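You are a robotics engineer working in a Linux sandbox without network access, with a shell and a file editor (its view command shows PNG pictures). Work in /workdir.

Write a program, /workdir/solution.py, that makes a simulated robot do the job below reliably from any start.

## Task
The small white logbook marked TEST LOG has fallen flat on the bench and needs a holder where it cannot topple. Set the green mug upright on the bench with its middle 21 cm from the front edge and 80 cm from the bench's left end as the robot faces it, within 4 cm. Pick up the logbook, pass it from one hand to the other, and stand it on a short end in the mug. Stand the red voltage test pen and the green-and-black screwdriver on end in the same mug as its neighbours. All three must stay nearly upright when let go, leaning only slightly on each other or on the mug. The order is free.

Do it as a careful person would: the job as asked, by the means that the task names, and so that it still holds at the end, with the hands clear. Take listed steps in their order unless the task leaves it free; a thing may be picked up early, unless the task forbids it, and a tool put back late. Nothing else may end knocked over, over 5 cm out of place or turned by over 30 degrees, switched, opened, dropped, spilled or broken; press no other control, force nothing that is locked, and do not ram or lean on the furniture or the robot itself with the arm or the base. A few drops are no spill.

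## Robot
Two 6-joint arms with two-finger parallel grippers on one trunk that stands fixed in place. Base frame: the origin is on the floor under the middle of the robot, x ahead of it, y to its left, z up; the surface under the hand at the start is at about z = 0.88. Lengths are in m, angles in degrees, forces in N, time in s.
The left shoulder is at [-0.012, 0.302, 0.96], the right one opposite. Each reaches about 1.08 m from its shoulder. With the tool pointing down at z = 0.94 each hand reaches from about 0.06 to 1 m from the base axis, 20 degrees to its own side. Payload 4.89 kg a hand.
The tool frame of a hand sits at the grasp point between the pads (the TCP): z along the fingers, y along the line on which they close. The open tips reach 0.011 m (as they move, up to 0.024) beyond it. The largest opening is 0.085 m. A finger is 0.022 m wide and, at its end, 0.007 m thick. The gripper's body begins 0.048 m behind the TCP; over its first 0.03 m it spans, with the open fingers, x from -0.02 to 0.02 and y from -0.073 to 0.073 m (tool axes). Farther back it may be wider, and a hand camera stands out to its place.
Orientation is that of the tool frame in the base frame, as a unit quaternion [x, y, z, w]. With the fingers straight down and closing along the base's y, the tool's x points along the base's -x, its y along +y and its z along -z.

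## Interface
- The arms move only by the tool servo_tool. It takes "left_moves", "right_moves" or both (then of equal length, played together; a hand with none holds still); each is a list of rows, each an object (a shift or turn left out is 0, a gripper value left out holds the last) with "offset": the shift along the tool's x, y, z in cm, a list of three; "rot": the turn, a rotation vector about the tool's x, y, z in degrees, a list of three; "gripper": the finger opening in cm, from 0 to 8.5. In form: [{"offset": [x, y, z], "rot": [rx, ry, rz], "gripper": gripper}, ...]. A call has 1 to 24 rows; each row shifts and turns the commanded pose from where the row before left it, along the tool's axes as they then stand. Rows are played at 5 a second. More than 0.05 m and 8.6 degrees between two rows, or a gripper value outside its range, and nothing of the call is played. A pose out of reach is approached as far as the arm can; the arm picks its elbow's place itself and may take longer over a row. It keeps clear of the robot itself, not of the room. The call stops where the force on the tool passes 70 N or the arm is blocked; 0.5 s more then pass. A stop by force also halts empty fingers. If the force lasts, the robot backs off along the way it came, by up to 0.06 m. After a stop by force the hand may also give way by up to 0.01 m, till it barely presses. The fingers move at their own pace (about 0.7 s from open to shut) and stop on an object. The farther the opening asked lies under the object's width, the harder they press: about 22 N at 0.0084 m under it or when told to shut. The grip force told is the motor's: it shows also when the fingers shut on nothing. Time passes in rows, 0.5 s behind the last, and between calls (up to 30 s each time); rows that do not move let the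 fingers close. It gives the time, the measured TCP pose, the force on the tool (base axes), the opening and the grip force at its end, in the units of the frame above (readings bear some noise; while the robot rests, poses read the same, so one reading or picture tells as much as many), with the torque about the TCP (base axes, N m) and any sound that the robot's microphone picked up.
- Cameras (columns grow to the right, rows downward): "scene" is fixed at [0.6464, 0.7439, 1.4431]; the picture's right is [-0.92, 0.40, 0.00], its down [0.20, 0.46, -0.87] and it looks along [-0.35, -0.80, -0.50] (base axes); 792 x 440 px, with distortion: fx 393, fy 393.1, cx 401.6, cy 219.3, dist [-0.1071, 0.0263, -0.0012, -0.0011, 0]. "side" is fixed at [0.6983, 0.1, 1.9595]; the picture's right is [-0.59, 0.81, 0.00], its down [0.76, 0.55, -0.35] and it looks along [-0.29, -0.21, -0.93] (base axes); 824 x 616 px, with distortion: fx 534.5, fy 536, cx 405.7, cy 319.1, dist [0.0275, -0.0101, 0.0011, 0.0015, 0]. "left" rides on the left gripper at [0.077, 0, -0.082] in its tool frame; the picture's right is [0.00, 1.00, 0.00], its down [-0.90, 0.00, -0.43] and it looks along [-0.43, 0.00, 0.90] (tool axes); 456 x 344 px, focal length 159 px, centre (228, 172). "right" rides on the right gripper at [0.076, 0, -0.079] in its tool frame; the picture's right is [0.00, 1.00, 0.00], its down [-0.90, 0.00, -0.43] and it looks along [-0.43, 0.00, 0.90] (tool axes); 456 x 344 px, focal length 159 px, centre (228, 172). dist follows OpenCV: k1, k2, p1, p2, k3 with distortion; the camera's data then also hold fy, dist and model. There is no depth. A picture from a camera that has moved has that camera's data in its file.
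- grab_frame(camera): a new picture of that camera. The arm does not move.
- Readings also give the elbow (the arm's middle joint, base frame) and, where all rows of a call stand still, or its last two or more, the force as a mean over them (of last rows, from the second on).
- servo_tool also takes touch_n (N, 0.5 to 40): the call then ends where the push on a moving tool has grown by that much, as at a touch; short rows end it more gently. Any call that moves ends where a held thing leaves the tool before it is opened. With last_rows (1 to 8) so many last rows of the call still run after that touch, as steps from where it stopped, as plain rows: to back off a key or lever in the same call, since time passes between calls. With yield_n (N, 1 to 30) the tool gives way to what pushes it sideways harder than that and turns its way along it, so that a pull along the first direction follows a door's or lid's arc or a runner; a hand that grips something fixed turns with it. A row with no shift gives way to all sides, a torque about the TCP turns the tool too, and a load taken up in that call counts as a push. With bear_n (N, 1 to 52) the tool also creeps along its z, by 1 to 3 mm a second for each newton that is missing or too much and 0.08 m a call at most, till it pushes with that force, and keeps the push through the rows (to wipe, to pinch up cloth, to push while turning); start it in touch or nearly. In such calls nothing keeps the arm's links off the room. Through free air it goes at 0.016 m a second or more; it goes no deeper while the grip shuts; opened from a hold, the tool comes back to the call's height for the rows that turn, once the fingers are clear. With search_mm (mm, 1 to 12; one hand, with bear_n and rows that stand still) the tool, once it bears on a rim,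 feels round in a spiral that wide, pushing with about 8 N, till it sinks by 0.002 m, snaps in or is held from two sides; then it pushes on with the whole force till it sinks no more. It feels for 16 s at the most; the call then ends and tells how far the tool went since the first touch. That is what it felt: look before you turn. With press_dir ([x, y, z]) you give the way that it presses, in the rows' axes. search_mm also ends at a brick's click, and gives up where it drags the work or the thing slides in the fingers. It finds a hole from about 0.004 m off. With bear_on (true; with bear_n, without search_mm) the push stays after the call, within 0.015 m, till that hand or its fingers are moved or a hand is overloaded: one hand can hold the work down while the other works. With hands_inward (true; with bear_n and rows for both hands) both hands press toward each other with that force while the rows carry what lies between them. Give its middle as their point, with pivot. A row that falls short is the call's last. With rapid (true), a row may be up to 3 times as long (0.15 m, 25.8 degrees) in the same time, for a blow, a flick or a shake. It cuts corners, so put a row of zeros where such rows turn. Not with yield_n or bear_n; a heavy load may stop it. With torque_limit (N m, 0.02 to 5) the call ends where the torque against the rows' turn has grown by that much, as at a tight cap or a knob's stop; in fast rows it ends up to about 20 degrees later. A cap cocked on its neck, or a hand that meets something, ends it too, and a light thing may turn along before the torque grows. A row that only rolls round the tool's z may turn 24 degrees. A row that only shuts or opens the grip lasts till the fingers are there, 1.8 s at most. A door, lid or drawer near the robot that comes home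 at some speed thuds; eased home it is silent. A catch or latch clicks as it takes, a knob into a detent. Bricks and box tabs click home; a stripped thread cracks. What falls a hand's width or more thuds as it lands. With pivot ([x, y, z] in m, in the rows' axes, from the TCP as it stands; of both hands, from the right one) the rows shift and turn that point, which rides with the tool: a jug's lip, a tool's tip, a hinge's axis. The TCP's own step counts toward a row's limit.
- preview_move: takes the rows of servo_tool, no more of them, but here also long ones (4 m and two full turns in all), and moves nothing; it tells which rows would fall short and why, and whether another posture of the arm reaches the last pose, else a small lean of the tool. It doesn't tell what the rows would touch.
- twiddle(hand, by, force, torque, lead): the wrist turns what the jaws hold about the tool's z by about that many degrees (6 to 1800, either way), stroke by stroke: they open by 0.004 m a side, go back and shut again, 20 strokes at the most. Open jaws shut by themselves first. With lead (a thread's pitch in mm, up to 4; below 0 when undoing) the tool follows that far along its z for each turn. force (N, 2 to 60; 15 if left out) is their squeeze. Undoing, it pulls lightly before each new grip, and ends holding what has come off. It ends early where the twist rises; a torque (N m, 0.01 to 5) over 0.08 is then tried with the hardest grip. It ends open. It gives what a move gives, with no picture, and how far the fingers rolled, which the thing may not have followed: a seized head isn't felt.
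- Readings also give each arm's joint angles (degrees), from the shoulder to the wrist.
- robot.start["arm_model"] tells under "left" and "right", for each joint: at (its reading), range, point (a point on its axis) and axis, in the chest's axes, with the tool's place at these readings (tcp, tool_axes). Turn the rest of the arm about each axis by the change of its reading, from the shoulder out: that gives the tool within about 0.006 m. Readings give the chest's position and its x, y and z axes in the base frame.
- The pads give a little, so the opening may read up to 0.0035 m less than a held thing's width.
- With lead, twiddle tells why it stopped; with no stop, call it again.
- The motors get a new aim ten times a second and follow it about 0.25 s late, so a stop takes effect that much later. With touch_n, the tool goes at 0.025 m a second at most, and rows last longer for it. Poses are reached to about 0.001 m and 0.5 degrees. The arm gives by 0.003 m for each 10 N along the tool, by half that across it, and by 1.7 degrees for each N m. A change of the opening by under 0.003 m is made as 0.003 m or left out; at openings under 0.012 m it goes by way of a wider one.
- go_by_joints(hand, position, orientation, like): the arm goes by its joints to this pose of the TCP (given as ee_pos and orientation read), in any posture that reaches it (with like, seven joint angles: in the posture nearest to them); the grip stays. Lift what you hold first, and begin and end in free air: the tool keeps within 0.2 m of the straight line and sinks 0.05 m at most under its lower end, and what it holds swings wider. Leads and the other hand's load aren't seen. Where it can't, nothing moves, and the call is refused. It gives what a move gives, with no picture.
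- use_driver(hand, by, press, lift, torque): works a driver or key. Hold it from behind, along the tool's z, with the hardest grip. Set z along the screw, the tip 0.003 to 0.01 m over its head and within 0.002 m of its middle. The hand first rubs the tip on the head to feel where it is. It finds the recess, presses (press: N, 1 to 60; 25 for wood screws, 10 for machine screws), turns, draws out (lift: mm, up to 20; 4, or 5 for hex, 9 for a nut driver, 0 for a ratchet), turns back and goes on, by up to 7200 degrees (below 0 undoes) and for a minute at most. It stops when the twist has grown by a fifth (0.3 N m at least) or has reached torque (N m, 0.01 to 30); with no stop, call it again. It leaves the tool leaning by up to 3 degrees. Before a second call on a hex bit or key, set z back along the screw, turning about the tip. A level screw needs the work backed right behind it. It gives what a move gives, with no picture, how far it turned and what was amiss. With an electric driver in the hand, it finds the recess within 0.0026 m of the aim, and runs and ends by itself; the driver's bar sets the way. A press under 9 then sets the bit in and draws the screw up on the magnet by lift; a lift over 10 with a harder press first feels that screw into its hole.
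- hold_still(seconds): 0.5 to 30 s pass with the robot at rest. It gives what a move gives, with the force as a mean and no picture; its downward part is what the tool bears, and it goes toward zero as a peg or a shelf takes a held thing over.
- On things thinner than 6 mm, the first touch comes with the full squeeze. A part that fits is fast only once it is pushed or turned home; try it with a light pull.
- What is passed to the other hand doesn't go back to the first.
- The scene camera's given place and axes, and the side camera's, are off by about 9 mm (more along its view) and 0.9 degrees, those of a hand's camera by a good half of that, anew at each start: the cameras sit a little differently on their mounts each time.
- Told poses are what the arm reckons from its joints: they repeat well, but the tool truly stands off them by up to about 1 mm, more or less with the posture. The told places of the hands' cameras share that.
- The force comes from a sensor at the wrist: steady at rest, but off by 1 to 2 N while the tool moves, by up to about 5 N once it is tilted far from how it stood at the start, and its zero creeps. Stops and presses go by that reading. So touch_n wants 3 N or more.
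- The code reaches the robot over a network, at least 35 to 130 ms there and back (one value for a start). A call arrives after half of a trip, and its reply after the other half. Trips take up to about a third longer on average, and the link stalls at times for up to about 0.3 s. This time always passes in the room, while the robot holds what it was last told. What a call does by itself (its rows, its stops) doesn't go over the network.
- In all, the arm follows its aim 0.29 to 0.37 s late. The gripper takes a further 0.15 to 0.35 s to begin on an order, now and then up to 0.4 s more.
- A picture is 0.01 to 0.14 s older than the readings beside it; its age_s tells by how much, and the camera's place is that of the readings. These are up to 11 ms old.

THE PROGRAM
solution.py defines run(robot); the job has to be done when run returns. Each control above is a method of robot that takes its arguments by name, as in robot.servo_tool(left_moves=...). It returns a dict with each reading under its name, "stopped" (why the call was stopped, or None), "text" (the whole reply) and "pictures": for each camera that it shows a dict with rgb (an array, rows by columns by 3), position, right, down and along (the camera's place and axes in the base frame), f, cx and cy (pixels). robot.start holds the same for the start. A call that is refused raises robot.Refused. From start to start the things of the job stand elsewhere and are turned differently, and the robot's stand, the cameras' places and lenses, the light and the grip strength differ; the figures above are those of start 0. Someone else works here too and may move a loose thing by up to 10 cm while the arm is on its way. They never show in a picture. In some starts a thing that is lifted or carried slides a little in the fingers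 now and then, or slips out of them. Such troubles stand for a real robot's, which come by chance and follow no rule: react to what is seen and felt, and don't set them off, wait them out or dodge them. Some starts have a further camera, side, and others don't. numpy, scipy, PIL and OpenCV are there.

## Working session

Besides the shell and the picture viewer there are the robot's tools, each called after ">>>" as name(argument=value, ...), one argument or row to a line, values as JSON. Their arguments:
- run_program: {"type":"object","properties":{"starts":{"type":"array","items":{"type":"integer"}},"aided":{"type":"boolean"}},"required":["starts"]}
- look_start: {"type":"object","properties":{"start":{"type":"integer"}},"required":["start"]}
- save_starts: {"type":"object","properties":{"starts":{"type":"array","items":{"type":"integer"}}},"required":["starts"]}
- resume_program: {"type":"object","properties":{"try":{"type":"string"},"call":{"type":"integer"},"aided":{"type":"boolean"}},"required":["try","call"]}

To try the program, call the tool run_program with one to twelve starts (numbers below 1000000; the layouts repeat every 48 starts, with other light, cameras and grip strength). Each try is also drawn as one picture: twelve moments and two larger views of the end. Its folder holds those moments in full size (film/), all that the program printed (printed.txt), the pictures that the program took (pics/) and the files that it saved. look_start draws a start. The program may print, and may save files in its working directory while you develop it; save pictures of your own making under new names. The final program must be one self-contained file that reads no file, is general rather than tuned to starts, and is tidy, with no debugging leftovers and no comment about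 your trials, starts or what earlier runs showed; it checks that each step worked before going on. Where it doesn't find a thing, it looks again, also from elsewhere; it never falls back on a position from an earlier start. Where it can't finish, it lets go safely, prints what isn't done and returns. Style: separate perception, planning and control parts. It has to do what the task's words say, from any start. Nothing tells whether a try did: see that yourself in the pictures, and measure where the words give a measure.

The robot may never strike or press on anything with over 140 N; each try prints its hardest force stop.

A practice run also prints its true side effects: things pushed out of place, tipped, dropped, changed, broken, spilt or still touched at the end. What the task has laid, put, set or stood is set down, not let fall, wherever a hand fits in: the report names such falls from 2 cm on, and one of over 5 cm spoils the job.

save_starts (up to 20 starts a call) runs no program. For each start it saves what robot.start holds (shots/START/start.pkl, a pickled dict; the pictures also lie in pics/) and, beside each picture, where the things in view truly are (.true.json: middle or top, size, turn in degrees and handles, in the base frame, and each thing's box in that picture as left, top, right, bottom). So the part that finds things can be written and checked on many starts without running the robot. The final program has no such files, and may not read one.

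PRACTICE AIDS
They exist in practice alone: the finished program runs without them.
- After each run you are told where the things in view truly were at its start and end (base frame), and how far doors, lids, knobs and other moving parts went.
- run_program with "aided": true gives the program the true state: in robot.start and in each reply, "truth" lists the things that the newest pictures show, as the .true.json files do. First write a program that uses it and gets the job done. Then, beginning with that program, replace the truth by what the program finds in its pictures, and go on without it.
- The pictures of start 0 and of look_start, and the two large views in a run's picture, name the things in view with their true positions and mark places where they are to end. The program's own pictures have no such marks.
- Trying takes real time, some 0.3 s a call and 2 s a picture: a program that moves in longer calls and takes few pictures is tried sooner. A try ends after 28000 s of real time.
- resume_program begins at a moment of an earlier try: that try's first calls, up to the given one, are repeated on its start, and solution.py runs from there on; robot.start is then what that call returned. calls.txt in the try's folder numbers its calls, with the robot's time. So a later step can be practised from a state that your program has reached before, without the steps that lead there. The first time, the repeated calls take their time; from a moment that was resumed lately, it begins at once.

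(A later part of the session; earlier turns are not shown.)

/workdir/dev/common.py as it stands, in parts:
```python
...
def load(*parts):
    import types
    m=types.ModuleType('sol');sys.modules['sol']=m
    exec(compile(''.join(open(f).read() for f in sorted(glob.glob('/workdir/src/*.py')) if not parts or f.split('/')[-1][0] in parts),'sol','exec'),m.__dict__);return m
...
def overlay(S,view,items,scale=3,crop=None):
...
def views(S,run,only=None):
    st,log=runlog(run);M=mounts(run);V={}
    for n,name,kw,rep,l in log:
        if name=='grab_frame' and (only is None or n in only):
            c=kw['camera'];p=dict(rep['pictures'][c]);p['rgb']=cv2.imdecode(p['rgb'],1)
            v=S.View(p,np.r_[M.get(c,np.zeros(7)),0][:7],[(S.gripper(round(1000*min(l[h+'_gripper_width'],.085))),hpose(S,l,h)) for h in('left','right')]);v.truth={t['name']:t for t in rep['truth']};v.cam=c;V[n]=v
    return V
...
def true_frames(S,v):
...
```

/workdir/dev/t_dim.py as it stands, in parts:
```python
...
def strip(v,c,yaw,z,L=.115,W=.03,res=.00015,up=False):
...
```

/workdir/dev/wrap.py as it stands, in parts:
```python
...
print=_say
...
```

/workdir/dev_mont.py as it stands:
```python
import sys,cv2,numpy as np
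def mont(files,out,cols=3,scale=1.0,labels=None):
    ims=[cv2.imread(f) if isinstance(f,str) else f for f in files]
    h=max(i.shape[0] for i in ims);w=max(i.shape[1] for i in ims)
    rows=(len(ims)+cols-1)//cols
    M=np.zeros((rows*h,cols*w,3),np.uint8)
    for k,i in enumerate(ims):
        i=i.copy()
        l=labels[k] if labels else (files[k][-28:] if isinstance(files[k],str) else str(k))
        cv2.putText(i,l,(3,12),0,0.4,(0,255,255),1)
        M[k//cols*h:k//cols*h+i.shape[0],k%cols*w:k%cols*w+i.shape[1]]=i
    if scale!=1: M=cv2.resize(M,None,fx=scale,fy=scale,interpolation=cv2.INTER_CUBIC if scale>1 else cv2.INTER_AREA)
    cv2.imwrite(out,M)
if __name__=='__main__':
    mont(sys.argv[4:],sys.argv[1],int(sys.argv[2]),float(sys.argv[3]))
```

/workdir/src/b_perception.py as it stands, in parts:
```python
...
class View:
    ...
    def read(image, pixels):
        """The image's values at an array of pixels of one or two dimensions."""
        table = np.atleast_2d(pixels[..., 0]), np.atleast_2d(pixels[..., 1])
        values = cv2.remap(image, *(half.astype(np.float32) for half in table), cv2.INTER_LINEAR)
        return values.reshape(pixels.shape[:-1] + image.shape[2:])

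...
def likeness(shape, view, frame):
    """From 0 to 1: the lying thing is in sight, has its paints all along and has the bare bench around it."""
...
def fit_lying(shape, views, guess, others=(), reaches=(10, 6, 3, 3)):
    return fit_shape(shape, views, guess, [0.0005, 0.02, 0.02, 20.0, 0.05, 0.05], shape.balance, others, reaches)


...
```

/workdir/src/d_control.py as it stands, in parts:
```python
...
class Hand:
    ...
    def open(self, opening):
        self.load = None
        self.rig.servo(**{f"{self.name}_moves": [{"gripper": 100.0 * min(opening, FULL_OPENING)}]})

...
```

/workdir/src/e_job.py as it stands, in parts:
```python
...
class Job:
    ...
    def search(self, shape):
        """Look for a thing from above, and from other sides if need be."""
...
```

>>> run_program(
  starts=[0,2,3,4,5,6,7,8],
  aided=true,
)

```text
start 0: the program ran to its end; ended at 351 s after 180 calls; force stops 0; side effects: none; picture: runs/008_start0/film.png
truly, at the start (base frame, m): mug middle [0.441, -0.455, 0.927], turned -38.0 degrees; repair bench top top [0.73, -0.05, 0.88], turned -90.0 degrees; fire test logbook middle [0.45, 0.212, 0.886], turned 81.0 degrees; voltage test pen middle [0.579, 0.325, 0.888], turned 164.0 degrees; cross screwdriver middle [0.443, -0.239, 0.895], turned 26.0 degrees; amber bulb middle [0.73, -0.53, 0.938], turned 90.0 degrees; sleeved wire splice middle [0.725, -0.37, 0.883], turned 85.0 degrees; cable lug middle [0.7, -0.164, 0.886], turned 99.0 degrees; sleeved wire splice middle [0.77, -0.38, 0.883], turned 94.0 degrees; daylight bulb middle [0.73, -0.61, 0.938], turned 90.0 degrees; cable lug middle [0.745, -0.152, 0.886], turned 92.0 degrees; shrinker lid middle [0.901, -0.343, 0.966], turned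 to -0.0 degrees (shut 0.0, open 100.0); crimping lever middle [0.933, -0.174, 1.143], turned to -0.0 degrees (shut 0.0, open 75.0); sleeve shrinker dial middle [0.888, -0.46, 0.95], turned to 0.0 degrees (shut 0.0, open 120.0); dead battery tub middle [0.647, -0.665, 0.918], turned 90.0 degrees; cable lug middle [0.79, -0.14, 0.886], turned 85.0 degrees
truly, at the end (base frame, m): mug middle [0.577, 0.037, 0.927], turned -37.0 degrees; repair bench top top [0.73, -0.05, 0.88], turned -90.0 degrees; fire test logbook middle [0.572, 0.047, 0.957], turned -177.0 degrees; voltage test pen middle [0.556, 0.068, 0.955], turned -90.0 degrees; cross screwdriver middle [0.443, -0.239, 0.895], turned 26.0 degrees; penlight cell middle [0.5, 0.61, 0.886], turned 170.0 degrees; guest room remote middle [0.54, 0.68, 0.892], turned -90.0 degrees; guest room smoke alarm test key middle [0.685, 0.55, 0.911], slid to -0.0 (shut 0.0, open 0.003); amber bulb middle [0.73, -0.53, 0.938], turned 90.0 degrees; dead battery tub middle [0.647, -0.665, 0.918], turned 90.0 degrees; daylight bulb middle [0.73, -0.61, 0.938], turned 90.0 degrees; smoke alarm battery bay spring contact middle [0.732, 0.525, 0.921], slid to -0.0 (shut 0.0, open 0.006)
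truly, parts that move: shrinker lid turns from 0 (shut) to 100 (open) degrees: -0 at the start, -0 to -0 on the way, -0 at the end; crimping lever turns from 0 (shut) to 75 (open) degrees: -0 at the start, -0 to -0 on the way, -0 at the end; sleeve shrinker dial turns from 0 (shut) to 120 (open) degrees: 0 at the start, 0 to 0 on the way, 0 at the end; remote battery bay spring contact slides from 0 (shut) to 8 (open) mm: -0 at the start, -0 to -0 on the way, -0 at the end; guest room smoke alarm test key slides from 0 (shut) to 3 (open) mm: -0 at the start, -0 to -0 on the way, -0 at the end; smoke alarm battery bay spring contact slides from 0 (shut) to 6 (open) mm: -0 at the start, -0 to -0 on the way, -0 at the end; guest room remote power key slides from 0 (shut) to 3 (open) mm: -0 at the start, -0 to -0 on the way, -0 at the end; guest room hair dryer reset key slides from 0 (shut) to 3 (open) mm: -0 at the start, -0 to -0 on the way, -0 at the end
Setback: the screwdriver is no longer where it was.
Setback: the screwdriver is no longer where it was.
Setback: the screwdriver is no longer where it was.
Setback: the screwdriver is no longer where it was.
Setback: the screwdriver is no longer where it was.
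Not done: too many setbacks.
calls 180 time 351.0

start 2: the program ran to its end; ended at 298 s after 139 calls; force stops 0; side effects: none; picture: runs/008_start2/film.png
truly, at the start (base frame, m): mug middle [0.52, -0.261, 0.927], turned 95.0 degrees; repair bench top top [0.73, -0.05, 0.88], turned -90.0 degrees; fire test logbook middle [0.479, 0.457, 0.886], turned 129.0 degrees; voltage test pen middle [0.601, 0.285, 0.888], turned -152.0 degrees; cross screwdriver middle [0.518, -0.067, 0.895], turned -165.0 degrees; cable lug middle [0.7, -0.164, 0.886], turned 99.0 degrees; cable lug middle [0.745, -0.152, 0.886], turned 92.0 degrees
truly, at the end (base frame, m): mug middle [0.562, 0.065, 0.927], turned 96.0 degrees; repair bench top top [0.73, -0.05, 0.88], turned -90.0 degrees; fire test logbook middle [0.573, 0.047, 0.957], turned 0.0 degrees; voltage test pen middle [0.557, 0.067, 0.955], turned -94.0 degrees; cross screwdriver middle [0.551, 0.03, 0.989], turned -88.0 degrees; penlight cell middle [0.5, 0.61, 0.886], turned 170.0 degrees; remote battery bay spring contact middle [0.516, 0.68, 0.908], slid to -0.0 (shut 0.0, open 0.008); guest room remote middle [0.54, 0.68, 0.892], turned -90.0 degrees; amber bulb middle [0.73, -0.53, 0.938], turned 90.0 degrees; guest room smoke alarm test key middle [0.685, 0.55, 0.911], slid to -0.0 (shut 0.0, open 0.003); guest room remote power key middle [0.608, 0.68, 0.899], slid to -0.0 (shut 0.0, open 0.003); dead battery tub middle [0.647, -0.665, 0.918], turned 90.0 degrees; daylight bulb middle [0.73, -0.61, 0.938], turned 90.0 degrees; smoke alarm battery bay spring contact middle [0.732, 0.525, 0.921], slid to -0.0 (shut 0.0, open 0.006)
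truly, parts that move: remote battery bay spring contact slides from 0 (shut) to 8 (open) mm: -0 at the start, -0 to -0 on the way, -0 at the end; guest room smoke alarm test key slides from 0 (shut) to 3 (open) mm: -0 at the start, -0 to -0 on the way, -0 at the end; guest room remote power key slides from 0 (shut) to 3 (open) mm: -0 at the start, -0 to -0 on the way, -0 at the end; smoke alarm battery bay spring contact slides from 0 (shut) to 6 (open) mm: -0 at the start, -0 to -0 on the way, -0 at the end; remote tester switch turns from -20 (shut) to 20 (open) degrees: -20 at the start, -20 to -20 on the way, -20 at the end; voltage test pen switch turns from -20 (shut) to 20 (open) degrees: -20 at the start, -20 to -19.8 on the way, -19.8 at the end; guest room hair dryer reset key slides from 0 (shut) to 3 (open) mm: -0 at the start, -0 to -0 on the way, -0 at the end; hair dryer fan turns from 0 (shut) to 360 (open) degrees: 0 at the start, 0 to 0 on the way, 0 at the end
calls 139 time 297.7

start 3: the program ran to its end; ended at 325 s after 162 calls; force stops 0; side effects: none; picture: runs/008_start3/film.png
truly, at the start (base frame, m): mug middle [0.411, -0.317, 0.927], turned 177.0 degrees; repair bench top top [0.68, 0.0, 0.88], turned -90.0 degrees; fire test logbook middle [0.469, 0.371, 0.886], turned 174.0 degrees; voltage test pen middle [0.503, 0.208, 0.888], turned -20.0 degrees; cross screwdriver middle [0.367, 0.154, 0.895], turned -75.0 degrees; cable lug middle [0.65, -0.114, 0.886], turned 99.0 degrees; sleeved wire splice middle [0.675, -0.32, 0.883], turned 85.0 degrees; cable lug middle [0.695, -0.102, 0.886], turned 92.0 degrees; crimping lever middle [0.883, -0.124, 1.143], turned to -0.0 degrees (shut 0.0, open 75.0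); sleeved wire splice middle [0.72, -0.33, 0.883], turned 94.0 degrees; amber bulb middle [0.68, -0.48, 0.938], turned 90.0 degrees; voltage test pen switch middle [0.456, 0.226, 0.899], turned to -20.0 degrees (shut -20.0, open 20.0); cable lug middle [0.74, -0.09, 0.886], turned 85.0 degrees; shrinker lid middle [0.85, -0.294, 0.966], turned to -0.0 degrees (shut 0.0, open 100.0); crimping ram middle [0.845, -0.09, 0.967], slid to 0.0 (shut 0.0, open 0.019); cartridge fuse middle [0.69, 0.05, 0.89], turned 98.0 degrees
truly, at the end (base frame, m): mug middle [0.494, 0.102, 0.927], turned 180.0 degrees; repair bench top top [0.68, 0.0, 0.88], turned -90.0 degrees; fire test logbook middle [0.521, 0.102, 0.957], turned 166.0 degrees; voltage test pen middle [0.505, 0.122, 0.955], turned -90.0 degrees; cross screwdriver middle [0.367, 0.154, 0.895], turned -75.0 degrees; amber bulb middle [0.68, -0.48, 0.938], turned 90.0 degrees; daylight bulb middle [0.68, -0.56, 0.938], turned 90.0 degrees; dead battery tub middle [0.597, -0.615, 0.918], turned 90.0 degrees; warm white bulb middle [0.68, -0.64, 0.938], turned 90.0 degrees; voltage test pen switch middle [0.495, 0.127, 1.004], turned to -19.8 degrees (shut -20.0, open 20.0); bulb holding block middle [0.68, -0.56, 0.894], turned 90.0 degrees
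truly, parts that move: crimping lever turns from 0 (shut) to 75 (open) degrees: -0 at the start, -0 to -0 on the way, -0 at the end; voltage test pen switch turns from -20 (shut) to 20 (open) degrees: -20 at the start, -20 to -19.8 on the way, -19.8 at the end; shrinker lid turns from 0 (shut) to 100 (open) degrees: -0 at the start, -0 to -0 on the way, -0 at the end; crimping ram slides from 0 (shut) to 19 (open) mm: 0 at the start, 0 to 0 on the way, 0 at the end; guest room smoke alarm test key slides from 0 (shut) to 3 (open) mm: -0 at the start, -0 to -0 on the way, -0 at the end; counting scale sample key slides from 0 (shut) to 3 (open) mm: -0 at the start, -0 to -0 on the way, -0 at the end; guest room remote power key slides from 0 (shut) to 3 (open) mm: -0 at the start, -0 to -0 on the way, -0 at the end; guest room hair dryer reset key slides from 0 (shut) to 3 (open) mm: -0 at the start, -0 to -0 on the way, -0 at the end
Setback: the screwdriver is no longer where it was.
Setback: the screwdriver is no longer where it was.
Setback: the screwdriver is no longer where it was.
Setback: the screwdriver is no longer where it was.
Setback: the screwdriver is no longer where it was.
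Not done: too many setbacks.
calls 162 time 324.9

start 4: the program ran to its end; ended at 316 s after 151 calls; force stops 0; side effects: none; picture: runs/008_start4/film.png
truly, at the start (base frame, m): mug middle [0.541, -0.189, 0.927], turned 99.0 degrees; repair bench top top [0.68, -0.1, 0.88], turned -90.0 degrees; fire test logbook middle [0.572, 0.288, 0.886], turned -125.0 degrees; voltage test pen middle [0.358, 0.221, 0.888], turned 121.0 degrees; cross screwdriver middle [0.387, -0.319, 0.895], turned -87.0 degrees; voltage test pen switch middle [0.384, 0.178, 0.899], turned to -20.0 degrees (shut -20.0, open 20.0); cartridge fuse middle [0.677, 0.05, 0.89], turned 78.0 degrees; cartridge fuse middle [0.687, -0.05, 0.89], turned 98.0 degrees; guest room hair dryer reset key middle [0.77, 0.34, 0.953], slid to -0.0 (shut 0.0, open 0.003)
truly, at the end (base frame, m): mug middle [0.512, 0.013, 0.927], turned 97.0 degrees; repair bench top top [0.68, -0.1, 0.88], turned -90.0 degrees; fire test logbook middle [0.523, -0.004, 0.957], turned -160.0 degrees; voltage test pen middle [0.507, 0.013, 0.954], turned -10.0 degrees; cross screwdriver middle [0.5, -0.021, 0.989], turned -102.0 degrees; penlight cell middle [0.45, 0.56, 0.886], turned 170.0 degrees; remote battery bay spring contact middle [0.466, 0.63, 0.908], slid to -0.0 (shut 0.0, open 0.008); guest room remote middle [0.49, 0.63, 0.892], turned -90.0 degrees; guest room smoke alarm test key middle [0.635, 0.5, 0.911], slid to -0.0 (shut 0.0, open 0.003); guest room remote power key middle [0.558, 0.63, 0.899], slid to -0.0 (shut 0.0, open 0.003); amber bulb middle [0.68, -0.58, 0.938], turned 90.0 degrees; smoke alarm battery bay spring contact middle [0.682, 0.475, 0.921],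 slid to -0.0 (shut 0.0, open 0.006); daylight bulb middle [0.68, -0.66, 0.938], turned 90.0 degrees; guest room smoke alarm middle [0.67, 0.5, 0.899], turned -90.0 degrees; sponge middle [0.41, 0.745, 0.896]; dead battery tub middle [0.597, -0.715, 0.918], turned 90.0 degrees
truly, parts that move: voltage test pen switch turns from -20 (shut) to 20 (open) degrees: -20 at the start, -20 to -19.8 on the way, -19.8 at the end; guest room hair dryer reset key slides from 0 (shut) to 3 (open) mm: -0 at the start, -0 to -0 on the way, -0 at the end; guest room remote power key slides from 0 (shut) to 3 (open) mm: -0 at the start, -0 to -0 on the way, -0 at the end; guest room smoke alarm test key slides from 0 (shut) to 3 (open) mm: -0 at the start, -0 to -0 on the way, -0 at the end; remote battery bay spring contact slides from 0 (shut) to 8 (open) mm: -0 at the start, -0 to -0 on the way, -0 at the end; smoke alarm battery bay spring contact slides from 0 (shut) to 6 (open) mm: -0 at the start, -0 to -0 on the way, -0 at the end; counting scale sample key slides from 0 (shut) to 3 (open) mm: -0 at the start, -0 to -0 on the way, -0 at the end; remote tester switch turns from -20 (shut) to 20 (open) degrees: -20 at the start, -20 to -20 on the way, -20 at the end
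calls 151 time 316.1

start 5: the program ran to its end; ended at 289 s after 140 calls; force stops 0; side effects: none; picture: runs/008_start5/film.png
truly, at the start (base frame, m): mug middle [0.572, -0.546, 0.927], turned 36.0 degrees; repair bench top top [0.73, -0.1, 0.88], turned -90.0 degrees; fire test logbook middle [0.4, 0.238, 0.886], turned -106.0 degrees; voltage test pen middle [0.686, 0.308, 0.888], turned -107.0 degrees; cross screwdriver middle [0.485, -0.213, 0.895], turned 154.0 degrees; amber bulb middle [0.73, -0.58, 0.938], turned 90.0 degrees; sleeved wire splice middle [0.725, -0.42, 0.883], turned 85.0 degrees; cartridge fuse middle [0.69, 0.007, 0.89], turned 78.0 degrees; cable lug middle [0.7, -0.214, 0.886], turned 99.0 degrees; sleeved wire splice middle [0.77, -0.43, 0.883], turned 94.0 degrees; daylight bulb middle [0.73, -0.66, 0.938], turned 90.0 degrees
truly, at the end (base frame, m): mug middle [0.574, 0.01, 0.927], turned 40.0 degrees; repair bench top top [0.73, -0.1, 0.88], turned -90.0 degrees; fire test logbook middle [0.569, -0.002, 0.957], turned 74.0 degrees; voltage test pen middle [0.553, 0.019, 0.955], turned -94.0 degrees; cross screwdriver middle [0.544, -0.011, 0.988], turned 176.0 degrees; penlight cell middle [0.5, 0.56, 0.886], turned 170.0 degrees; remote battery bay spring contact middle [0.516, 0.63, 0.908], slid to -0.0 (shut 0.0, open 0.008); guest room remote middle [0.54, 0.63, 0.892], turned -90.0 degrees; guest room smoke alarm test key middle [0.685, 0.5, 0.911], slid to -0.0 (shut 0.0, open 0.003); amber bulb middle [0.73, -0.58, 0.938], turned 90.0 degrees; sponge middle [0.46, 0.745, 0.896]
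truly, parts that move: remote battery bay spring contact slides from 0 (shut) to 8 (open) mm: -0 at the start, -0 to -0 on the way, -0 at the end; guest room remote power key slides from 0 (shut) to 3 (open) mm: -0 at the start, -0 to -0 on the way, -0 at the end; guest room smoke alarm test key slides from 0 (shut) to 3 (open) mm: -0 at the start, -0 to -0 on the way, -0 at the end; smoke alarm battery bay spring contact slides from 0 (shut) to 6 (open) mm: -0 at the start, -0 to -0 on the way, -0 at the end; remote tester switch turns from -20 (shut) to 20 (open) degrees: -20 at the start, -20 to -20 on the way, -20 at the end; voltage test pen switch turns from -20 (shut) to 20 (open) degrees: -20 at the start, -20 to -19.8 on the way, -19.8 at the end; guest room hair dryer reset key slides from 0 (shut) to 3 (open) mm: -0 at the start, -0 to -0 on the way, -0 at the end; hair dryer fan turns from 0 (shut) to 360 (open) degrees: 0 at the start, 0 to 0 on the way, 0 at the end
calls 140 time 288.8

start 6: the program ran to its end; ended at 295 s after 139 calls; force stops 0; side effects: none; picture: runs/008_start6/film.png
truly, at the start (base frame, m): mug middle [0.502, -0.013, 0.927], turned 161.0 degrees; repair bench top top [0.68, 0.0, 0.88], turned -90.0 degrees; fire test logbook middle [0.46, 0.414, 0.886], turned -109.0 degrees; voltage test pen middle [0.417, 0.584, 0.888], turned 142.0 degrees; cross screwdriver middle [0.337, 0.075, 0.895], turned -99.0 degrees; voltage test pen switch middle [0.456, 0.553, 0.899], turned to -20.0 degrees (shut -20.0, open 20.0); guest room smoke alarm test key middle [0.635, 0.6, 0.911], slid to -0.0 (shut 0.0, open 0.003); smoke alarm battery bay spring contact middle [0.682, 0.575, 0.921], slid to -0.0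 (shut 0.0, open 0.006); penlight cell middle [0.45, 0.66, 0.886], turned 170.0 degrees; guest room hair dryer reset key middle [0.77, 0.44, 0.953], slid to -0.0 (shut 0.0, open 0.003); guest room smoke alarm middle [0.67, 0.6, 0.899], turned -90.0 degrees; remote battery bay spring contact middle [0.465, 0.73, 0.908], slid to -0.0 (shut 0.0, open 0.008); guest room remote power key middle [0.558, 0.73, 0.899], slid to -0.0 (shut 0.0, open 0.003); guest room remote middle [0.49, 0.73, 0.892], turned -90.0 degrees; guest room hair dryer middle [0.822, 0.375, 0.915], turned -90.0 degrees; cartridge fuse middle [0.65, 0.109, 0.89], turned 98.0 degrees
truly, at the end (base frame, m): mug middle [0.495, 0.107, 0.927], turned 163.0 degrees; repair bench top top [0.68, 0.0, 0.88], turned -90.0 degrees; fire test logbook middle [0.521, 0.102, 0.957], turned 0.0 degrees; voltage test pen middle [0.505, 0.123, 0.955], turned -94.0 degrees; cross screwdriver middle [0.494, 0.093, 0.988], turned 176.0 degrees; amber bulb middle [0.68, -0.48, 0.938], turned 90.0 degrees; dead battery tub middle [0.597, -0.615, 0.918], turned 90.0 degrees; daylight bulb middle [0.68, -0.56, 0.938], turned 90.0 degrees; penlight cell middle [0.45, 0.66, 0.886], turned 170.0 degrees; guest room smoke alarm test key middle [0.635, 0.6, 0.911], slid to -0.0 (shut 0.0, open 0.003); warm white bulb middle [0.68, -0.64, 0.938], turned 90.0 degrees; smoke alarm battery bay spring contact middle [0.682, 0.575, 0.921], slid to -0.0 (shut 0.0, open 0.006); voltage test pen switch middle [0.495, 0.128, 1.004], turned to -19.8 degrees (shut -20.0, open 20.0); guest room remote middle [0.49, 0.73, 0.892], turned -90.0 degrees; bulb holding block middle [0.68, -0.56, 0.894], turned 90.0 degrees; guest room smoke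 alarm middle [0.67, 0.6, 0.899], turned -90.0 degrees
truly, parts that move: voltage test pen switch turns from -20 (shut) to 20 (open) degrees: -20 at the start, -20 to -19.8 on the way, -19.8 at the end; guest room smoke alarm test key slides from 0 (shut) to 3 (open) mm: -0 at the start, -0 to -0 on the way, -0 at the end; smoke alarm battery bay spring contact slides from 0 (shut) to 6 (open) mm: -0 at the start, -0 to -0 on the way, -0 at the end; guest room hair dryer reset key slides from 0 (shut) to 3 (open) mm: -0 at the start, -0 to -0 on the way, -0 at the end; remote battery bay spring contact slides from 0 (shut) to 8 (open) mm: -0 at the start, -0 to -0 on the way, -0 at the end; guest room remote power key slides from 0 (shut) to 3 (open) mm: -0 at the start, -0 to -0 on the way, -0 at the end; remote tester switch turns from -20 (shut) to 20 (open) degrees: -20 at the start, -20 to -20 on the way, -20 at the end; hair dryer fan turns from 0 (shut) to 360 (open) degrees: 0 at the start, 0 to 0 on the way, 0 at the end
calls 139 time 294.9

start 7: the program ran to its end; ended at 302 s after 151 calls; force stops 0; side effects: none; picture: runs/008_start7/film.png
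truly, at the start (base frame, m): mug middle [0.536, -0.351, 0.927], turned -79.0 degrees; repair bench top top [0.78, 0.0, 0.88], turned -90.0 degrees; fire test logbook middle [0.659, 0.393, 0.886], turned 179.0 degrees; voltage test pen middle [0.603, 0.277, 0.888], turned -104.0 degrees; cross screwdriver middle [0.432, 0.105, 0.895], turned 96.0 degrees
truly, at the end (base frame, m): mug middle [0.616, 0.085, 0.927], turned -78.0 degrees; repair bench top top [0.78, 0.0, 0.88], turned -90.0 degrees; fire test logbook middle [0.622, 0.102, 0.957], turned 0.0 degrees; voltage test pen middle [0.606, 0.122, 0.955], turned -94.0 degrees; cross screwdriver middle [0.599, 0.085, 0.989], turned -100.0 degrees; penlight cell middle [0.55, 0.66, 0.886], turned 170.0 degrees; remote battery bay spring contact middle [0.566, 0.73, 0.908], slid to -0.0 (shut 0.0, open 0.008)
truly, parts that move: remote battery bay spring contact slides from 0 (shut) to 8 (open) mm: -0 at the start, -0 to -0 on the way, -0 at the end; guest room smoke alarm test key slides from 0 (shut) to 3 (open) mm: -0 at the start, -0 to -0 on the way, -0 at the end; guest room remote power key slides from 0 (shut) to 3 (open) mm: -0 at the start, -0 to -0 on the way, -0 at the end; smoke alarm battery bay spring contact slides from 0 (shut) to 6 (open) mm: -0 at the start, -0 to -0 on the way, -0 at the end; remote tester switch turns from -20 (shut) to 20 (open) degrees: -20 at the start, -20 to -20 on the way, -20 at the end; voltage test pen switch turns from -20 (shut) to 20 (open) degrees: -20 at the start, -20 to -19.8 on the way, -19.8 at the end; guest room hair dryer reset key slides from 0 (shut) to 3 (open) mm: -0 at the start, -0 to -0 on the way, -0 at the end; hair dryer fan turns from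 0 (shut) to 360 (open) degrees: 0 at the start, 0 to 0 on the way, 0 at the end
Setback: the screwdriver has slipped out of the left hand.
calls 151 time 302.3

start 8: the program ran to its end; ended at 309 s after 156 calls; force stops 0; side effects: none; picture: runs/008_start8/film.png
truly, at the start (base frame, m): mug middle [0.421, -0.503, 0.927], turned -156.0 degrees; repair bench top top [0.68, -0.05, 0.88], turned -90.0 degrees; fire test logbook middle [0.443, 0.436, 0.886], turned -166.0 degrees; voltage test pen middle [0.65, 0.307, 0.888], turned 71.0 degrees; cross screwdriver middle [0.518, -0.256, 0.895], turned 163.0 degrees; amber bulb middle [0.68, -0.53, 0.938], turned 90.0 degrees
truly, at the end (base frame, m): mug middle [0.497, 0.041, 0.927], turned -155.0 degrees; repair bench top top [0.68, -0.05, 0.88], turned -90.0 degrees; fire test logbook middle [0.523, 0.048, 0.957], turned 0.0 degrees; voltage test pen middle [0.506, 0.068, 0.955], turned -92.0 degrees; cross screwdriver middle [0.5, 0.031, 0.989], turned -107.0 degrees; penlight cell middle [0.45, 0.61, 0.886], turned 170.0 degrees; remote battery bay spring contact middle [0.466, 0.68, 0.908], slid to -0.0 (shut 0.0, open 0.008); amber bulb middle [0.68, -0.53, 0.938], turned 90.0 degrees; guest room smoke alarm test key middle [0.635, 0.55, 0.911], slid to -0.0 (shut 0.0, open 0.003); guest room remote middle [0.49, 0.68, 0.892], turned -90.0 degrees; daylight bulb middle [0.68, -0.61, 0.938], turned 90.0 degrees; smoke alarm battery bay spring contact middle [0.682, 0.525, 0.921], slid to -0.0 (shut 0.0, open 0.006); left hinge screw head middle [0.34, -0.755, 0.935], turned to 0.0 degrees (shut 0.0, open 360.0); dead battery tub middle [0.597, -0.665, 0.918], turned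 90.0 degrees; guest room remote power key middle [0.558, 0.68, 0.899], slid to -0.0 (shut 0.0, open 0.003); guest room smoke alarm middle [0.67, 0.55, 0.899], turned -90.0 degrees
truly, parts that move: left hinge screw head turns from 0 (shut) to 360 (open) degrees: 0 at the start, 0 to 0 on the way, 0 at the end; guest room smoke alarm test key slides from 0 (shut) to 3 (open) mm: -0 at the start, -0 to -0 on the way, -0 at the end; smoke alarm battery bay spring contact slides from 0 (shut) to 6 (open) mm: -0 at the start, -0 to -0 on the way, -0 at the end; guest room remote power key slides from 0 (shut) to 3 (open) mm: -0 at the start, -0 to -0 on the way, -0 at the end; remote battery bay spring contact slides from 0 (shut) to 8 (open) mm: -0 at the start, -0 to -0 on the way, -0 at the end; counting scale sample key slides from 0 (shut) to 3 (open) mm: -0 at the start, -0 to -0 on the way, -0 at the end; remote tester switch turns from -20 (shut) to 20 (open) degrees: -20 at the start, -20 to -20 on the way, -20 at the end; voltage test pen switch turns from -20 (shut) to 20 (open) degrees: -20 at the start, -20 to -19.8 on the way, -19.8 at the end
calls 156 time 308.9
```

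```bash
cd /workdir && cat > dev/brief.py <<'E'
import sys,re
for run in sys.argv[1:]:
    o=[]
    for l in open(f'/workdir/runs/{run}/trace.txt'):
        if l[0].isdigit():
            if 'stopped' in l and 'force on the tool changed' not in l: o.append('STOP '+l.strip()[:200])
            continue
        l=l.strip();m=re.search(r'err \[(.*?)\]',l);e=round(sum(float(x)**2 for x in m.group(1).split(','))**.5) if m else '-'
        w=l.split();tilt=re.search(r'true tilt (\d+)',l)
        if w[0]=='find': o.append(f"f{w[1][0]}{'None' if 'None' in l else e}")
        elif w[0]=='fit_held':
            s=re.search(r'sup (\S+) lean (\S+) change (\[.*?\]) (\[.*?\])',l);c=eval(s[3]);r=eval(s[4]);o.append(f"H{w[1][0]}({s[1]} z{c[2]:.0f} r{r[1]:.0f} e{e})")
        elif w[0]=='fit_standing':
            s=re.search(r'sup (\S+) lean (\S+)',l);o.append(f"S{w[1][0]}({s[1]} {float(s[2]):.0f}/{90-int(tilt[1]) if tilt else '?'} e{e})")
        elif w[0]=='measure_mug': o.append(f"m({w[2]} e{e})")
        elif w[0]=='calibrate_mount': o.append('cal'+(' None' if 'None' in l else ''))
        else: o.append('<'+l[:110]+'>')
    print(run,' '.join(o))
E
python3 dev/brief.py 008_start{0,2,3,4,5,6,7,8}; grep -B12 -A6 "slipped" runs/008_start7/trace.txt | cut -c1-260
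```

```text
008_start0 cal cal fm1 fl1 ft1 fs1 fm1 fm1 fm0 fm0 fl1 fl1 Hl(0.98 z-2 r0 e2) Hl(0.65 z-2 r1 e1) m(0.85 e1) m(0.88 e1) Sl(0.71 1/0 e2) ft1 ft1 Ht(0.91 z-0 r0 e1) m(0.79 e1) m(0.78 e1) Sl(0.61 3/0 e2) St(1.00 5/0 e2) fs2 fsNone <Setback: the screwdriver is no longer where it was.> fsNone fs1 fs2 fsNone <Setback: the screwdriver is no longer where it was.> fsNone fs2 fs2 fsNone <Setback: the screwdriver is no longer where it was.> fsNone fs2 fs2 fsNone <Setback: the screwdriver is no longer where it was.> fsNone fs2 fs2 fsNone <Setback: the screwdriver is no longer where it was.> <Not done: too many setbacks.>
008_start2 cal cal fm1 fl1 ft1 fs1 fm2 fm2 fm1 fl1 fl2 Hl(0.92 z2 r0 e2) Hl(0.71 z2 r2 e1) m(0.89 e1) m(0.84 e0) Sl(0.67 0/0 e1) ft1 ft1 Ht(0.96 z-0 r0 e0) m(0.80 e1) m(0.83 e1) Sl(0.29 2/0 e2) St(1.00 6/0 e1) fs1 fs1 Hs(0.73 z-0 r-4 e3) m(0.87 e1) m(0.76 e1) Sl(0.80 1/1 e2) St(0.98 6/0 e2) Ss(0.88 5/0 e5)
008_start3 cal cal fm1 fl1 ft1 fs2 fm1 fm1 fm1 fm1 fl2 fl2 Hl(0.94 z-1 r0 e2) Hl(0.73 z0 r0 e1) m(0.92 e1) m(0.91 e1) Sl(0.76 1/0 e1) ft1 ft1 Ht(0.92 z-1 r-0 e2) m(0.87 e1) m(0.84 e1) Sl(0.54 1/0 e1) St(1.00 6/0 e1) fs1 fsNone <Setback: the screwdriver is no longer where it was.> fs2 fs1 fsNone <Setback: the screwdriver is no longer where it was.> fs2 fs1 fsNone <Setback: the screwdriver is no longer where it was.> fs2 fs1 fsNone <Setback: the screwdriver is no longer where it was.> fs2 fs1 fsNone <Setback: the screwdriver is no longer where it was.> <Not done: too many setbacks.>
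008_start4 cal cal fm0 fl1 ft1 fs2 fm2 fm0 fm1 fl1 fl2 Hl(0.96 z-0 r1 e2) Hl(0.74 z-1 r2 e2) m(0.94 e1) m(0.91 e1) Sl(0.58 0/0 e2) ft1 ft2 ft1 ft1 Ht(0.89 z1 r-0 e1) m(0.89 e1) m(0.85 e1) Sl(0.50 1/0 e2) St(1.00 6/0 e1) fs1 fs1 Hs(0.81 z1 r3 e3) m(0.89 e1) m(0.85 e1) Sl(0.51 0/0 e1) St(0.98 2/0 e2) Ss(0.94 5/-1 e4)
008_start5 cal cal fm1 fl1 ft0 fs2 fm0 fm0 fm1 fl1 fl2 Hl(0.95 z-1 r-0 e1) Hl(0.64 z-1 r0 e1) m(0.84 e1) m(0.84 e1) Sl(0.59 0/0 e1) ft1 ft1 Ht(0.88 z-0 r0 e1) m(0.80 e1) m(0.81 e1) Sl(0.29 1/0 e0) St(1.00 6/0 e0) fs2 fs2 Hs(0.79 z0 r3 e4) m(0.80 e1) m(0.75 e1) Sl(0.51 0/0 e1) St(0.97 5/0 e1) Ss(0.75 2/-3 e5)
008_start6 cal cal fm2 fl1 ft0 fs2 fm1 fm2 fm2 fl2 fl2 Hl(0.95 z-0 r0 e2) Hl(0.74 z-1 r1 e1) m(0.92 e2) m(0.82 e2) Sl(0.59 1/0 e1) ft1 ft1 Ht(0.99 z-1 r-0 e1) m(0.90 e1) m(0.83 e2) Sl(0.58 0/1 e2) St(1.00 7/1 e1) fs2 fs1 Hs(0.79 z0 r2 e3) m(0.85 e2) m(0.76 e2) Sl(0.52 1/0 e1) St(0.96 6/0 e1) Ss(0.94 1/-3 e4)
008_start7 cal cal fm2 fl1 ft1 fs2 fm1 fm1 fm1 fl1 fl1 Hl(0.98 z1 r-0 e2) Hl(0.70 z-1 r1 e1) m(0.88 e1) m(0.86 e2) Sl(0.68 0/0 e1) ft1 ft1 Ht(0.94 z1 r-0 e1) m(0.88 e2) m(0.87 e2) Sl(0.57 2/0 e2) St(1.00 5/0 e1) fs1 fs2 STOP 120 t236 L move<take<stand [0.43, 0.137, 0.958] w0.0 F[0.6, 1.1, 0.1] stopped in row 4 (left hand): the held thing left the tool; the commanded pose is now the measured one <Setback: the screwdriver has slipped out of the left hand.> fs3 fs2 fs2 Hs(0.84 z1 r-0 e3) m(0.81 e2) m(0.74 e2) Sl(0.33 1/1 e1) St(0.91 4/0 e2) Ss(0.88 5/-1 e5)
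008_start8 cal cal fm2 fl1 ft1 fs1 fm2 fm2 fm2 fl2 fl2 fl2 fl3 Hl(0.97 z-0 r0 e2) Hl(0.64 z0 r1 e1) m(0.89 e2) m(0.87 e2) Sl(0.60 0/0 e1) ft2 ft2 ft1 ft1 Ht(0.94 z-0 r-0 e1) m(0.88 e1) m(0.83 e1) Sl(0.53 1/0 e1) St(1.00 6/0 e2) fs1 fs1 Hs(0.80 z1 r0 e3) m(0.80 e2) m(0.74 e2) Sl(0.56 1/1 e0) St(0.97 6/0 e2) Ss(0.74 4/-2 e2)
     fit_standing logbook sup 0.57 lean 2.3 err [-1.7, 0.5, 0.8] true tilt 90 yaw -50.0 age 0 cpu 0.3
     fit_standing test pen sup 1.00 lean 5.3 err [0.2, -0.7, -1.1] true tilt 90 yaw -90.0 age 0 cpu 0.0
113 t222 R travel<park<take [0.42, -0.48, 1.241] w84.0 F[0.0, 0.5, 0.5] 
114 t227 L travel<take<stand [0.43, 0.137, 0.978] w31.2 F[0.9, 0.7, 1.0] 
115 grab_frame {'camera': 'left'} look<take<stand
     find screwdriver err [0.8, -1.0, 0.7] true tilt 0 yaw 96.0 age 0 cpu 0.3
116 t229 L move<take<stand [0.43, 0.138, 0.976] w31.2 F[0.9, 0.9, 1.3] 
117 t232 L feel<take<stand [0.43, 0.137, 0.908] w31.2 F[0.5, 0.7, 1.2] 
118 grab_frame {'camera': 'left'} look<take<stand
     find screwdriver err [1.0, -0.0, 1.3] true tilt 0 yaw 96.0 age 0 cpu 0.4
119 t234 L close_on<take<stand [0.43, 0.137, 0.907] w6.0 F[0.2, 0.6, 1.1] 
120 t236 L move<take<stand [0.43, 0.137, 0.958] w0.0 F[0.6, 1.1, 0.1] stopped in row 4 (left hand): the held thing left the tool; the commanded pose is now the measured one
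   Setback: the screwdriver has slipped out of the left hand.
121 t240 L travel<park<recover [0.42, 0.48, 1.24] w85.2 F[0.0, -1.2, -0.3] 
122 t242 L views_from<search<take [0.636, 0.55, 1.132] w85.2 F[-0.1, -0.7, -0.5] 
123 grab_frame {'camera': 'left'} look<views_from<search
124 t245 L views_from<search<take [0.636, 0.22, 1.134] w85.2 F[-0.2, -0.2, -0.5] 
125 grab_frame {'camera': 'left'} look<views_from<search
     find screwdriver err [2.4, -0.8, 0.6] true tilt 0 yaw 95.0 age 0 cpu 0.6
```

```bash
cd /workdir && cat > dev/t1.py <<'E'
from common import *
import re
S=load();ims=[]
for run in ('008_start0','008_start3'):
    L=open(f'runs/{run}/trace.txt').read().split('\n');ks=[int(L[i-1].split()[0]) for i,l in enumerate(L) if 'find screwdriver None' in l and L[i-1][0].isdigit()]
    V=views(S,run,only=ks[:2] if run[-1]=='0' else ks[:1])
    for k,v in V.items():
        f=true_frames(S,v).get(S.SCREWDRIVER)
        if f is None: continue
        fit=S.fit_lying(S.SCREWDRIVER,[v],f);print(run,k,fit.support,S.likeness(S.SCREWDRIVER,v,fit.frame))
        ims.append(overlay(S,v,[(S.SCREWDRIVER,f)],2));ims.append(cv2.resize((np.dstack([v.paint['dark'],v.paint['green'],v.bare*.6])*255).astype('u1'),None,fx=2,fy=2))
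mont(ims,'v/a.png',2)
E
timeout 500 python3 dev/t1.py 2>&1 | grep -v Warn
```

```text
008_start0 119 0.7815126050420168 0.0
008_start0 124 0.7105263157894737 0.0
008_start3 121 0.6867469879518072 0.0
```

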